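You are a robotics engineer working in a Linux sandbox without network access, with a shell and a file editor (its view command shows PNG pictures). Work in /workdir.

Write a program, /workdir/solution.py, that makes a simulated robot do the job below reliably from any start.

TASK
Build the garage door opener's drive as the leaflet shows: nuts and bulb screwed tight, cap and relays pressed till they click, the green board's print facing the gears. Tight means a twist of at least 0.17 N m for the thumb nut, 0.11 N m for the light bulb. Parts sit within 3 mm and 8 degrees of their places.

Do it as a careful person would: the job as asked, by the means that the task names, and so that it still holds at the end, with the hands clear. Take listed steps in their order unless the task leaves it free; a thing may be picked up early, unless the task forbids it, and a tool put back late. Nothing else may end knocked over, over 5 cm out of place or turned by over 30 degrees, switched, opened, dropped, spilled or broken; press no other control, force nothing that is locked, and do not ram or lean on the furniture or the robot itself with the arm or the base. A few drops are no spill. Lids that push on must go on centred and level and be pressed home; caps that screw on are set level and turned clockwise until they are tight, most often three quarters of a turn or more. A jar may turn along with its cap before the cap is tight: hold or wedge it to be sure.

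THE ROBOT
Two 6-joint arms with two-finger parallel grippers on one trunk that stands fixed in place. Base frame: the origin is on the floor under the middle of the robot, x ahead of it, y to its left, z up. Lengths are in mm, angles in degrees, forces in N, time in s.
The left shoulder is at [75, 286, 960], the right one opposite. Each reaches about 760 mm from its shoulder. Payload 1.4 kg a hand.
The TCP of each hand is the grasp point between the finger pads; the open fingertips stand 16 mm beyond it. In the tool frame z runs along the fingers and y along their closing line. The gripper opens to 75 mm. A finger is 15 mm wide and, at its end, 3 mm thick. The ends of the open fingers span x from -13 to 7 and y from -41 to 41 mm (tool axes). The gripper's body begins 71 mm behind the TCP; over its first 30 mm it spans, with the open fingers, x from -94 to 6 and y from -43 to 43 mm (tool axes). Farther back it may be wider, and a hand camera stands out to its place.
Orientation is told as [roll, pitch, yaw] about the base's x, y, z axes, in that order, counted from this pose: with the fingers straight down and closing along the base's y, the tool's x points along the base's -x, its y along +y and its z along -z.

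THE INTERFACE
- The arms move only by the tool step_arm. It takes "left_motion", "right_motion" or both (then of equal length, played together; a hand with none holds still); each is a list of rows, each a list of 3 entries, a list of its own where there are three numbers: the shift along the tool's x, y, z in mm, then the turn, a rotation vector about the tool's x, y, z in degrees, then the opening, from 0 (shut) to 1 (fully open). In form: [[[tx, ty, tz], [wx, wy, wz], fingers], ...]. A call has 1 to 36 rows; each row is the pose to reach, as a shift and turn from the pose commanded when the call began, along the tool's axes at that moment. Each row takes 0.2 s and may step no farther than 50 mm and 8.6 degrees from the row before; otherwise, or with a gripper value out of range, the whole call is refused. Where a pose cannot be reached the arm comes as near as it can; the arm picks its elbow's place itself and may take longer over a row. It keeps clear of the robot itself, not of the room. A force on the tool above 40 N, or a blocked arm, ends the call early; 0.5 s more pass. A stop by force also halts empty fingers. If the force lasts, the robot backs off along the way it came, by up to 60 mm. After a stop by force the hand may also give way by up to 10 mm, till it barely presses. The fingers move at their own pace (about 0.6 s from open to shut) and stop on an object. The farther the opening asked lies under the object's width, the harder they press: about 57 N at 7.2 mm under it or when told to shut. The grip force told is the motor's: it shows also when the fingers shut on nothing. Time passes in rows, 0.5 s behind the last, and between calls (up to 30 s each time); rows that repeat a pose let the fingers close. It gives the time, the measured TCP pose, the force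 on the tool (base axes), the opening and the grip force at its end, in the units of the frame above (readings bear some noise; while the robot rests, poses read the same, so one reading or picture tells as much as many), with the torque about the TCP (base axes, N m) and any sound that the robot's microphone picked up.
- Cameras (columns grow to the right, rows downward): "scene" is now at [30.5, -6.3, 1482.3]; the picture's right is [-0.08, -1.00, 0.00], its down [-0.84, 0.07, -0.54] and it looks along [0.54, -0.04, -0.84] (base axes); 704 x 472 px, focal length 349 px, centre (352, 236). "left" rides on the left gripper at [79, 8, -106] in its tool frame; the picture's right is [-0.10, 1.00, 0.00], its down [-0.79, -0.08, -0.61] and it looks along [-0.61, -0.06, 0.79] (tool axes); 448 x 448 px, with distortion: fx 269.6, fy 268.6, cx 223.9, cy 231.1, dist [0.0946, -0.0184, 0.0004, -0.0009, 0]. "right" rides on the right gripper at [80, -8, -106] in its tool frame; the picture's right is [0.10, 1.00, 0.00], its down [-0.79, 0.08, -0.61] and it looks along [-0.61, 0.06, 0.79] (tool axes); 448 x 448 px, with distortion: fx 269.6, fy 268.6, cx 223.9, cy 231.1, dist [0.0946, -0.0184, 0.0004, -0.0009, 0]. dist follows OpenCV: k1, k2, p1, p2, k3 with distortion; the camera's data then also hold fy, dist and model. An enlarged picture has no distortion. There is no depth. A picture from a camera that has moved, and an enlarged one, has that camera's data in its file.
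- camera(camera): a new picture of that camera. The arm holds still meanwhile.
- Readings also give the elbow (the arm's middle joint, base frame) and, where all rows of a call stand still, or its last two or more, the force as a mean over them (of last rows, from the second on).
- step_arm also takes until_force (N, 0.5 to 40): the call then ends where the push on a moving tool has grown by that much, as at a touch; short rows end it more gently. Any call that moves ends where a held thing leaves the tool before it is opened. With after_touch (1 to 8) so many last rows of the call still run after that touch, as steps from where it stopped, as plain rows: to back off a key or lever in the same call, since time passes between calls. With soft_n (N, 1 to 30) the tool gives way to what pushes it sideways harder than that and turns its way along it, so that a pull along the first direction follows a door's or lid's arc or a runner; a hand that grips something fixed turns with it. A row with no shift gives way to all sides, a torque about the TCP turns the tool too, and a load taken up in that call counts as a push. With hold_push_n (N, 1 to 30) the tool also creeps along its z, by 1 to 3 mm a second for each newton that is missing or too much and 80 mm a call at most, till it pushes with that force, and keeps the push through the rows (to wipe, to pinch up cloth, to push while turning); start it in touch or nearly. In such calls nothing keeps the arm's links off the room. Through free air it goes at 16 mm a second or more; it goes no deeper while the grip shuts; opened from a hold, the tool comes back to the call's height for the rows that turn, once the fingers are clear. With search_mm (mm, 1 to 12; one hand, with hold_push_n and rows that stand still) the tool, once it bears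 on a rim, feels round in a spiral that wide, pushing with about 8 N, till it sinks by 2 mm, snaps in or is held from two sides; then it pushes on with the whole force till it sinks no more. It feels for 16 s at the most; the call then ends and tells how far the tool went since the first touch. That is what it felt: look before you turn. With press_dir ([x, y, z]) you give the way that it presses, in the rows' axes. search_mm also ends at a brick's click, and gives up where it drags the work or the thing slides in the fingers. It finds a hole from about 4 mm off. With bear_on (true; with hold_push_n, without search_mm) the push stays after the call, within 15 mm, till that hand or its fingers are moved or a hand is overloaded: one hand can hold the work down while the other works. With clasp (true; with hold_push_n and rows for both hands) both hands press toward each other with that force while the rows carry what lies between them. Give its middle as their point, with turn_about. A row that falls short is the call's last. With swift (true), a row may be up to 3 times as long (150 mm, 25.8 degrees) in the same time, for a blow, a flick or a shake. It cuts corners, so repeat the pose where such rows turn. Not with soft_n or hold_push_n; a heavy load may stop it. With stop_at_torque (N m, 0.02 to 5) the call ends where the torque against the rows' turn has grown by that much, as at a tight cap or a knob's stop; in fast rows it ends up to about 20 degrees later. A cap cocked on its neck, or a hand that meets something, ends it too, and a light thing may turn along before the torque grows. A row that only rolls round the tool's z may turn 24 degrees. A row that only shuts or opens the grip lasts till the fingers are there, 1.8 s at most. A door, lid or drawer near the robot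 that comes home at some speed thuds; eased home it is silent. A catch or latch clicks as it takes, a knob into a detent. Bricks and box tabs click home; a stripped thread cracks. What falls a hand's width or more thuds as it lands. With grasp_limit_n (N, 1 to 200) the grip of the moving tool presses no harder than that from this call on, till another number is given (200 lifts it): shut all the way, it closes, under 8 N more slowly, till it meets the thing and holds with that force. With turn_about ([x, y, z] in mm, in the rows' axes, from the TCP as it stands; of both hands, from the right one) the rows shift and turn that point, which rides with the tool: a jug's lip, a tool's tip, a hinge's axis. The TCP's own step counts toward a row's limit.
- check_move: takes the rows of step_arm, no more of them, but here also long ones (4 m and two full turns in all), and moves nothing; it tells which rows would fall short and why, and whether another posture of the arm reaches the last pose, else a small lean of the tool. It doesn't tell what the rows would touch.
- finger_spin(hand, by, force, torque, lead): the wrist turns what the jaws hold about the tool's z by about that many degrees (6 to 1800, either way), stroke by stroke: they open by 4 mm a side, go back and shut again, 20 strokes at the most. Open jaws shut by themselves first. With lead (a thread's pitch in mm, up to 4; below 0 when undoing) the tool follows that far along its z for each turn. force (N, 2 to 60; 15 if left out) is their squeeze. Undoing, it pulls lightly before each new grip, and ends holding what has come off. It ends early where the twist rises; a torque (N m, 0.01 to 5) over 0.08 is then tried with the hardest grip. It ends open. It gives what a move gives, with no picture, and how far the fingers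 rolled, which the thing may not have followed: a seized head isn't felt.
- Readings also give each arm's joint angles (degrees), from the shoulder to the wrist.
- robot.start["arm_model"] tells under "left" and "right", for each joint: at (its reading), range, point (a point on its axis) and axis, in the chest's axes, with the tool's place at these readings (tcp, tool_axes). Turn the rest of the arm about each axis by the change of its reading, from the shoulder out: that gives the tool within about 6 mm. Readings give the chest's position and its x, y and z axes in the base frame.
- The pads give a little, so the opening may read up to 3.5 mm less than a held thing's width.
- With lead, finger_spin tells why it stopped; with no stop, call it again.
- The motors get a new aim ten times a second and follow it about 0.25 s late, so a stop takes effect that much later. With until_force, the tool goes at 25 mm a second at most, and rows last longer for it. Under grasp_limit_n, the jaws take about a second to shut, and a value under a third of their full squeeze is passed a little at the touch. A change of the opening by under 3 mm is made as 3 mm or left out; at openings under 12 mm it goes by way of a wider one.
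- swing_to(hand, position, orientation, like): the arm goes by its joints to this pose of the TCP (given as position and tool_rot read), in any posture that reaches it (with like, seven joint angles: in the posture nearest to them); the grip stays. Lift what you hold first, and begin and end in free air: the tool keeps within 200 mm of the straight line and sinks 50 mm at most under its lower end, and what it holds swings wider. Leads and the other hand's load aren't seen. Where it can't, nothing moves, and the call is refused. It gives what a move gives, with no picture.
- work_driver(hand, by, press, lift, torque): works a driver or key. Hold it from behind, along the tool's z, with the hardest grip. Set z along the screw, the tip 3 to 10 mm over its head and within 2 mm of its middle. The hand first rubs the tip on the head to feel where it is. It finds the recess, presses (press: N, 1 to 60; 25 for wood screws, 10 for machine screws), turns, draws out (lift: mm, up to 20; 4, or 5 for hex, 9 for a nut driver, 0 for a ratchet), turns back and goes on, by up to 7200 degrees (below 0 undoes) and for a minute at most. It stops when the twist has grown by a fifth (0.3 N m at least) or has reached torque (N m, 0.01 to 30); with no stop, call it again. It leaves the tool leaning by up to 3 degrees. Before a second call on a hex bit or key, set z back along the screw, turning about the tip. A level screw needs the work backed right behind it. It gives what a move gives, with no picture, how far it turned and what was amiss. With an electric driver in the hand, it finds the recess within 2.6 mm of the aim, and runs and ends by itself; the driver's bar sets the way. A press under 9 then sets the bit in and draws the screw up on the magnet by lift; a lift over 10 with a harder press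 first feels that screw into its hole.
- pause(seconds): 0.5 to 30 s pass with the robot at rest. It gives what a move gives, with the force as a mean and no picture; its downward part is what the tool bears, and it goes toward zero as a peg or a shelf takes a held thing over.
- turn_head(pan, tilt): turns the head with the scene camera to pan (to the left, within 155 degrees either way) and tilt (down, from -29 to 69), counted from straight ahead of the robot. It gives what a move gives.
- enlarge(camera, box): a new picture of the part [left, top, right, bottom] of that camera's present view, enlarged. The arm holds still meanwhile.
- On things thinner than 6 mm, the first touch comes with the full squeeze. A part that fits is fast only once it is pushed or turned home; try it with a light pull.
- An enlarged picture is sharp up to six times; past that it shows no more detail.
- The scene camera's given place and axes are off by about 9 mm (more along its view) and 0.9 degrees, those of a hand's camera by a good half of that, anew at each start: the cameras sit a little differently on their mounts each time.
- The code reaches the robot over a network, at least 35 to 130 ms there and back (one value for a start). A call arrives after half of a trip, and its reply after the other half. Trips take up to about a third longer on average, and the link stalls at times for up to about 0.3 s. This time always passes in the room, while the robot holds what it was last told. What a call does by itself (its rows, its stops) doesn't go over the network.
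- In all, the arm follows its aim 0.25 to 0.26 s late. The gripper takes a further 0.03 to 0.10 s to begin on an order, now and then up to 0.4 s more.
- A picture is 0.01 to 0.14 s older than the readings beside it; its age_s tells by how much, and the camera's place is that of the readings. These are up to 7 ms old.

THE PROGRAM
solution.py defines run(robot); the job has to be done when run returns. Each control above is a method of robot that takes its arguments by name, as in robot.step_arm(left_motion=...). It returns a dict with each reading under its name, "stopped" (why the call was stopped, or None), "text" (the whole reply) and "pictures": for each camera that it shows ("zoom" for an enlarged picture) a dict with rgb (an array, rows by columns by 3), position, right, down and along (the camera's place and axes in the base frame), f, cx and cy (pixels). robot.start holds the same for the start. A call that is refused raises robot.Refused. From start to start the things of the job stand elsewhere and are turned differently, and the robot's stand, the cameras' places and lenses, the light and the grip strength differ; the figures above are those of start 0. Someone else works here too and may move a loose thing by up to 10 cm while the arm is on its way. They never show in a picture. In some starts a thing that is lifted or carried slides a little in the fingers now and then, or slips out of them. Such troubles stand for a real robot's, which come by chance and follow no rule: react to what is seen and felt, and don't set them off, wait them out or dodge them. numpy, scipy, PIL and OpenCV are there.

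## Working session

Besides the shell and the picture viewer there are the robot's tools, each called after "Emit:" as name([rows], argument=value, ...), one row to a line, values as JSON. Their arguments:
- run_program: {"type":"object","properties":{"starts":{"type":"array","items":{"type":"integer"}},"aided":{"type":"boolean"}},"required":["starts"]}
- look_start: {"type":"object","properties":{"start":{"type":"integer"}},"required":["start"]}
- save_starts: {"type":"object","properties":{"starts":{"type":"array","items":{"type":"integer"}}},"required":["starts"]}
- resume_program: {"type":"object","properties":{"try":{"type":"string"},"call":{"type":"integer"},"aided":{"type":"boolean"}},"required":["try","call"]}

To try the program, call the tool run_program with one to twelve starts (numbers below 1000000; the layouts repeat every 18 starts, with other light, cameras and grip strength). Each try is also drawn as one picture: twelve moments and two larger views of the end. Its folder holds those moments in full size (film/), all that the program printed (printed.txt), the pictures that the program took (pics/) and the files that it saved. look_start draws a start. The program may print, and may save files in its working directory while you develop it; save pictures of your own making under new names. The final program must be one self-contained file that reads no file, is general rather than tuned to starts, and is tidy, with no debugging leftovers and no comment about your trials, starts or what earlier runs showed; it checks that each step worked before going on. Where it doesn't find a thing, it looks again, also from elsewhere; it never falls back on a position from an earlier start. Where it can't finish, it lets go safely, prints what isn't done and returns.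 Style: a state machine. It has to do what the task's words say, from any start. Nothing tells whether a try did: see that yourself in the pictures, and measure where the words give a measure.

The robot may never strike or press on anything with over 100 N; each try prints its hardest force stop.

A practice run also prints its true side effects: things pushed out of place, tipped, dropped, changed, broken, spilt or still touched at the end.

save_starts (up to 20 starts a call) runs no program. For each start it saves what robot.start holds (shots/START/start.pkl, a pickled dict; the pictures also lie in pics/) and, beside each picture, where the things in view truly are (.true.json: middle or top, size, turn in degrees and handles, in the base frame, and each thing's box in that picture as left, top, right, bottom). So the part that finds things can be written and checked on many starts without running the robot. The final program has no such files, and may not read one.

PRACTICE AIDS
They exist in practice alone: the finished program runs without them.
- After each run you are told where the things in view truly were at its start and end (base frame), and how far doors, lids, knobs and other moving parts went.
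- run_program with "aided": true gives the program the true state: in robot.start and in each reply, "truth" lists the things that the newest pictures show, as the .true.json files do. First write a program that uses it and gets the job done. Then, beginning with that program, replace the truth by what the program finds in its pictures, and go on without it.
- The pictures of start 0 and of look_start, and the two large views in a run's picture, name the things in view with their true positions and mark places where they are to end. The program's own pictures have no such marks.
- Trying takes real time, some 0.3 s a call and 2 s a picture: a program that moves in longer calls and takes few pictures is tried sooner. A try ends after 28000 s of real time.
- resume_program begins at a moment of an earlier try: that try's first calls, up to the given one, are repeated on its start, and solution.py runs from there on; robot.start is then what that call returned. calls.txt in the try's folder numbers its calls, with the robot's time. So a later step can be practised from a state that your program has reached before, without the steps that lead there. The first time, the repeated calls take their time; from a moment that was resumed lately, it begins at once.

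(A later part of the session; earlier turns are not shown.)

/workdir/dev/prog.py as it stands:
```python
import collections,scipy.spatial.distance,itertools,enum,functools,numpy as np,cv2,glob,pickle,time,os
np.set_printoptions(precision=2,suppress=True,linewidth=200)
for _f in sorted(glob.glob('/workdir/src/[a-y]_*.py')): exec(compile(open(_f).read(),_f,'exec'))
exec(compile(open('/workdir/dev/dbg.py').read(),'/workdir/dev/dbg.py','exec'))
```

```bash
cd /workdir; wc -l src/*; ls dev runs; cat solution.py
```

```text
   138 src/a_geometry.py
   149 src/b_shape.py
   239 src/c_vision.py
   311 src/d_things.py
   115 src/e_arm.py
   307 src/f_world.py
   210 src/g_hand.py
   284 src/h_plan.py
   468 src/j_job.py
  2221 total
dev:
__pycache__
a_.py
bundle.py
chas.py
dbg.py
dims.py
dims2.py
ex.py
fake.py
hyp.py
kin0.py
lg.sh
load.py
mont.py
obs.py
parts.py
plans.py
prog.py
seen.py
sub.py
t.py

runs:
002_start1
003_start0
004_start0
005_start0
005_start1
005_start2
005_start3
006_start0
006_start2
006_start4
006_start9
007_start0
008_start0
008_start1
008_start2
008_start3
008_start4
008_start5
008_start6
008_start7
008_start8
009_start3
009_start6
010_start3
010_start8
011_start10
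011_start11
011_start12
011_start13
011_start14
011_start15
011_start16
011_start17
011_start9
012_start109
012_start116
012_start13
012_start3
import sys,os
sys.path.insert(0,'/workdir/dev')
from prog import *
def run(robot):
    s=int(os.getcwd().split('start')[-1])
    dev_run(robot,only=(lambda st:STEPS.index(st)>11) if s>=100 else (lambda st:STEPS.index(st)<12))
```

```bash
cd /workdir; cat src/a_geometry.py src/b_shape.py
```

```text
# ---------------------------------------------------------------------------------------------
# Geometry: poses are 4 x 4 matrices, lengths are in mm and angles in degrees
# ---------------------------------------------------------------------------------------------
EX, EY, EZ = np.eye(3)
DEG = np.pi / 180
FINGERS_DOWN = np.diag([-1.0, 1.0, -1.0])


def norm(v):
    return np.linalg.norm(v, axis=-1)


def unit(v):
    v = np.asarray(v, float)
    return v / np.maximum(norm(v), 1e-9)[..., None]


def cross(a, b):
    a, b = np.asarray(a, float), np.asarray(b, float)
    return a[..., [1, 2, 0]] * b[..., [2, 0, 1]] - a[..., [2, 0, 1]] * b[..., [1, 2, 0]]


def rot(vector):
    """The rotation matrix of a rotation vector."""
    return cv2.Rodrigues(np.asarray(vector, float) * DEG)[0]


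def rotvec(R):
    """The rotation vectors of rotation matrices."""
    skew = (R[..., [2, 0, 1], [1, 2, 0]] - R[..., [1, 2, 0], [2, 0, 1]]) / 2
    cosine = (R[..., 0, 0] + R[..., 1, 1] + R[..., 2, 2] - 1) / 2
    return unit(skew) * np.arctan2(norm(skew), cosine)[..., None] / DEG


def turns(axis, degrees):
    """Rotation matrices about the x, y or z axis (0, 1, 2), for any array of angles."""
    degrees = np.asarray(degrees, float)
    R = np.zeros(degrees.shape + (3, 3))
    a, b = (axis + 1) % 3, (axis + 2) % 3
    R[..., axis, axis] = 1
    R[..., a, a] = R[..., b, b] = np.cos(degrees * DEG)
    R[..., b, a] = np.sin(degrees * DEG)
    R[..., a, b] = -R[..., b, a]
    return R


def pose(R=np.eye(3), at=(0, 0, 0)):
    T = np.zeros(np.broadcast_shapes(R.shape[:-2], np.shape(at)[:-1]) + (4, 4))
    T[..., :3, :3], T[..., :3, 3], T[..., 3, 3] = R, at, 1
    return T


def inv(T):
    back = np.swapaxes(T[..., :3, :3], -1, -2)
    return pose(back, -(back @ T[..., :3, 3:])[..., 0])


def apply(T, points):
    """Points moved by one pose, or by each of an array of poses."""
    offset = T[:3, 3] if T.ndim == 2 else T[..., None, :3, 3]
    return np.asarray(points, float) @ np.swapaxes(T[..., :3, :3], -1, -2) + offset


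def shifted(T, by):
    return pose(T[..., :3, :3], T[..., :3, 3] + by)


def turned(T, vector, about):
    """T turned about a point; the vector and the point are in T's parent frame."""
    R = rot(vector)
    return pose(R, about - R @ about) @ T


def nudged(T, step):
    """T shifted by step[:3] and turned about its own origin by step[3:], in its parent's axes."""
    return pose(rot(step[3:]) @ T[:3, :3], T[:3, 3] + step[:3])


def difference(A, B):
    """The step that nudges B to A."""
    return np.concatenate([A[..., :3, 3] - B[..., :3, 3], rotvec(A @ inv(B))], -1)


def angle(a, b):
    return np.arccos(np.clip(unit(a) @ unit(b), -1, 1)) / DEG


def arc(a, b):
    """The shortest rotation vector that takes direction a to direction b."""
    axis = cross(a, b)
    if norm(axis) < 1e-6:
        axis = cross(a, EX if abs(unit(a)[0]) < 0.9 else EY)
    return unit(axis) * angle(a, b)


def heading(v):
    return np.arctan2(v[..., 1], v[..., 0]) / DEG


def level(bearing):
    """The horizontal unit vector of a heading."""
    return turns(2, bearing)[..., 0]


def wrap(degrees, period=360):
    return (degrees + period / 2) % period - period / 2


def aim(bearing, lean, roll=0.0):
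    """Tool axes: fingers down with the camera behind, leant toward the bearing, then sideways."""
    return turns(2, bearing) @ turns(1, -np.asarray(lean)) @ turns(0, roll) @ FINGERS_DOWN


def from_rpy(rpy):
    return aim(rpy[2], -rpy[1], rpy[0])


def to_rpy(R):
    R = R @ FINGERS_DOWN
    return [heading(R[2, [2, 1]]), -np.arcsin(R[2, 0]) / DEG, heading(R[:, 0])]


def spread(shift, turn):
    """The information matrix of a pose known to so many mm and degrees."""
    return np.diag(1 / np.r_[np.broadcast_to(shift, 3), np.broadcast_to(turn, 3)] ** 2)


def recentred(information, arm):
    """An information matrix for nudges about a point that lies at arm from the present one."""
    lever = np.eye(6)
    lever[:3, 3:] = cross(arm, np.eye(3)).T * DEG
    return lever.T @ information @ lever


def in_axes(information, R):
    """An information matrix given along the axes R, restated in their parent's axes."""
    both = np.kron(np.eye(2), R[:3, :3])
    return both @ information @ both.T
# ---------------------------------------------------------------------------------------------
# Shapes: the edges that a camera can see of a thing, and the solids that hide or block others
# ---------------------------------------------------------------------------------------------
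class Shape:
    def __init__(self, spacing=1.2):
        self.spacing = spacing
        self.edges = np.zeros((0, 7))     # point, tangent, weight
        self.flanks = np.zeros((0, 10))   # point on axis, axis, radius, slope, side, weight
        self.tubes = np.zeros((0, 10))    # foot, axis, length, outer and inner radius, radius with teeth
        self.boxes = np.zeros((0, 6))     # lowest and highest corner
        self.globe = None                 # centre, radius, and the height where it begins

    def path(self, points, weight=1.0, closed=False):
        points = np.array(points, float)
        for a, b in zip(points, np.roll(points, -1, 0) if closed else points[1:]):
            n = max(1, round(np.linalg.norm(b - a) / self.spacing))
            along = a + np.outer((np.arange(n) + 0.5) / n, b - a)
            self.edges = np.r_[self.edges, np.c_[along, np.tile(np.r_[unit(b - a), weight], (n, 1))]]
        return self

    def ring(self, centre, radius, axis=EZ, weight=1.0):
        n = max(14, round(2 * np.pi * radius / self.spacing))
        u = unit(cross(axis, EY))
        phi = np.arange(n)[:, None] * 2 * np.pi / n
        out = np.cos(phi) * u + np.sin(phi) * cross(axis, u)
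        self.edges = np.r_[self.edges, np.c_[centre + radius * out, cross(axis, out), np.full(n, weight)]]
        return self

    def lathe(self, profile, at=(0, 0, 0), axis=EZ, bore=0.0):
        """A turned body. The profile lists (radius, height, weight of the edge there), upward."""
        at = np.array(at, float)
        for r, h, weight in profile:
            self.ring(at + h * axis, r, axis, weight)
        for (r0, h0, _), (r1, h1, _) in zip(profile, profile[1:]):
            if h1 <= h0:
                continue
            n = max(1, round((h1 - h0) / self.spacing))
            for t in (np.arange(n) + 0.5) / n:
                row = np.r_[at + (h0 + t * (h1 - h0)) * axis, axis, r0 + t * (r1 - r0), (r1 - r0) / (h1 - h0)]
                self.flanks = np.r_[self.flanks, [np.r_[row, 1, 1], np.r_[row, -1, 1]]]
            self.tube(at + h0 * axis, h1 - h0, min(r0, r1), bore, axis, max(r0, r1))
        return self

    def ball(self, height, radius, lowest):
        """A globe on the z axis, above the given latitude."""
        latitudes = np.linspace(lowest, 88, 9) * DEG
        profile = np.c_[radius * np.cos(latitudes), height + radius * np.sin(latitudes)]
        for (r0, h0), (r1, h1) in zip(profile, profile[1:]):
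            self.tube(h0 * EZ, h1 - h0, min(r0, r1), widest=max(r0, r1))
        self.globe = height * EZ, radius, profile[0, 1]
        return self

    def tube(self, foot, length, outer, inner=0.0, axis=EZ, widest=0.0):
        self.tubes = np.r_[self.tubes, [np.r_[foot, axis, length, outer, inner, max(outer, widest)]]]
        return self

    def teeth(self, count, root, tip, low, high, bore, pointed=False):
        tooth = ((root, -0.5), (tip, 0)) if pointed else ((root, -0.37), (tip, -0.13), (tip, 0.13), (root, 0.37))
        corners = np.array([r * level(360 * (k + d) / count) for k in range(count) for r, d in tooth])
        fine, self.spacing = self.spacing, 1.0 if pointed else min(3.0, 60 / count)
        for z in (low, high):
            self.path(corners + z * EZ, 0.5, closed=True)
        self.spacing = 4.5
        for corner in corners[norm(corners) > (root + tip) / 2]:
            self.path([corner + low * EZ, corner + high * EZ], 0.5)
        self.spacing = fine
        return self.tube(low * EZ, high - low, root, bore, widest=tip)

    def box(self, low, high, weight=1.0):
        self.boxes = np.r_[self.boxes, [np.r_[low, high]]]
        if weight:
            corners = [(low[0], low[1]), (high[0], low[1]), (high[0], high[1]), (low[0], high[1])]
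            for z in (low[2], high[2]):
                self.path([(*c, z) for c in corners], weight, closed=True)
            for c in corners:
                self.path([(*c, low[2]), (*c, high[2])], weight)
        return self

    def outline(self, eye):
        """Points, tangents and weights of all edges for an eye at this place, hidden or not."""
        centre, axis, (radius, slope, side, weight) = self.flanks[:, :3], self.flanks[:, 3:6], self.flanks[:, 6:].T
        up = np.sum((eye - centre) * axis, 1)
        out = eye - centre - up[:, None] * axis
        cosine = (radius + slope * up) / np.maximum(np.linalg.norm(out, axis=1), 1e-6)
        out = unit(out)
        out = cosine[:, None] * out + (side * np.sqrt(np.maximum(1 - cosine ** 2, 0)))[:, None] * cross(axis, out)
        flank = np.c_[centre + radius[:, None] * out, unit(axis + slope[:, None] * out), weight * (abs(cosine) < 1)]
        if self.globe is None:
            return np.r_[self.edges, flank]
        centre, radius, lowest = self.globe
        toward, sine = unit(eye - centre), min(1.0, radius / norm(eye - centre))
        out = level(np.arange(0, 360, 4.0)) @ rot(arc(EZ, toward)).T
        rim = centre + radius * (sine * toward + np.sqrt(1 - sine ** 2) * out)
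        return np.r_[self.edges, flank, np.c_[rim, cross(toward, out), rim[:, 2] > lowest]]

    def hulls(self):
        """For each solid, points whose convex hull it is."""
        phi = np.arange(14)[:, None] * 2 * np.pi / 14
        for row in self.tubes:
            u = unit(cross(row[3:6], EY))
            rim = row[:3] + (row[7] + row[9]) / 2 * (np.cos(phi) * u + np.sin(phi) * cross(row[3:6], u))
            yield np.r_[rim, rim + row[6] * row[3:6]]
        for row in self.boxes:
            yield np.array(list(itertools.product(*row.reshape(2, 3).T)))

    def hides(self, points, eye, grow=-0.12):
        """Which points the solids, grown by so much, hide from the eye."""
        ray = (points - eye).astype(np.float32)
        end = (1 - 0.3 / np.linalg.norm(ray, axis=1))[:, None]
        hidden = np.zeros(len(points), bool)
        with np.errstate(divide='ignore', invalid='ignore'):
            if len(self.boxes):
                near, far = 0, end
                for k in range(3):
                    a = (self.boxes[:, k] - grow - eye[k]).astype(np.float32) / ray[:, k, None]
                    b = (self.boxes[:, k + 3] + grow - eye[k]).astype(np.float32) / ray[:, k, None]
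                    near, far = np.maximum(near, np.minimum(a, b)), np.minimum(far, np.maximum(a, b))
                hidden |= (near < far).any(1)
            if len(self.tubes):
                axis, (length, outer, inner) = self.tubes[:, 3:6], self.tubes[:, 6:9].T
                start = eye - self.tubes[:, :3]
                height, climb = np.sum(start * axis, 1), ray @ axis.T
                start = start - height[:, None] * axis
                a, b = (-grow - height) / climb, (length + grow - height) / climb
                square = np.sum(ray ** 2, 1)[:, None] - climb ** 2
                middle = -(ray @ start.T) / square
                miss = np.sum(start ** 2, 1) - middle ** 2 * square
                half = np.sqrt(((outer + grow) ** 2 - miss) / square)
                near = np.maximum(np.maximum(np.minimum(a, b), middle - half), 0)
                far = np.minimum(np.minimum(np.maximum(a, b), middle + half), end)
                half = np.sqrt((np.where(inner > 0, inner - grow, 0) ** 2 - miss) / square)
                hidden |= ((near < far) & ~((near > middle - half) & (far < middle + half))).any(1)
        return hidden

    def distance(self, points):
        """How far each point is from the nearest solid; bores count as filled."""
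        best = np.full(len(points), 1e3)
        if len(self.boxes):
            out = np.maximum(self.boxes[:, :3] - points[:, None], points[:, None] - self.boxes[:, 3:])
            best = np.min(np.linalg.norm(np.maximum(out, 0), axis=2) + np.minimum(out.max(2), 0), 1)
        if len(self.tubes):
            axis, length, outer = self.tubes[:, 3:6], self.tubes[:, 6], self.tubes[:, 9]
            off = points[:, None] - self.tubes[:, :3]
            height = np.sum(off * axis, 2)
            side = np.sqrt(np.maximum(np.sum(off ** 2, 2) - height ** 2, 0)) - outer
            over = np.maximum(-height, height - length)
            gap = np.hypot(np.maximum(side, 0), np.maximum(over, 0)) + np.minimum(np.maximum(side, over), 0)
            best = np.minimum(best, gap.min(1))
        return best
```

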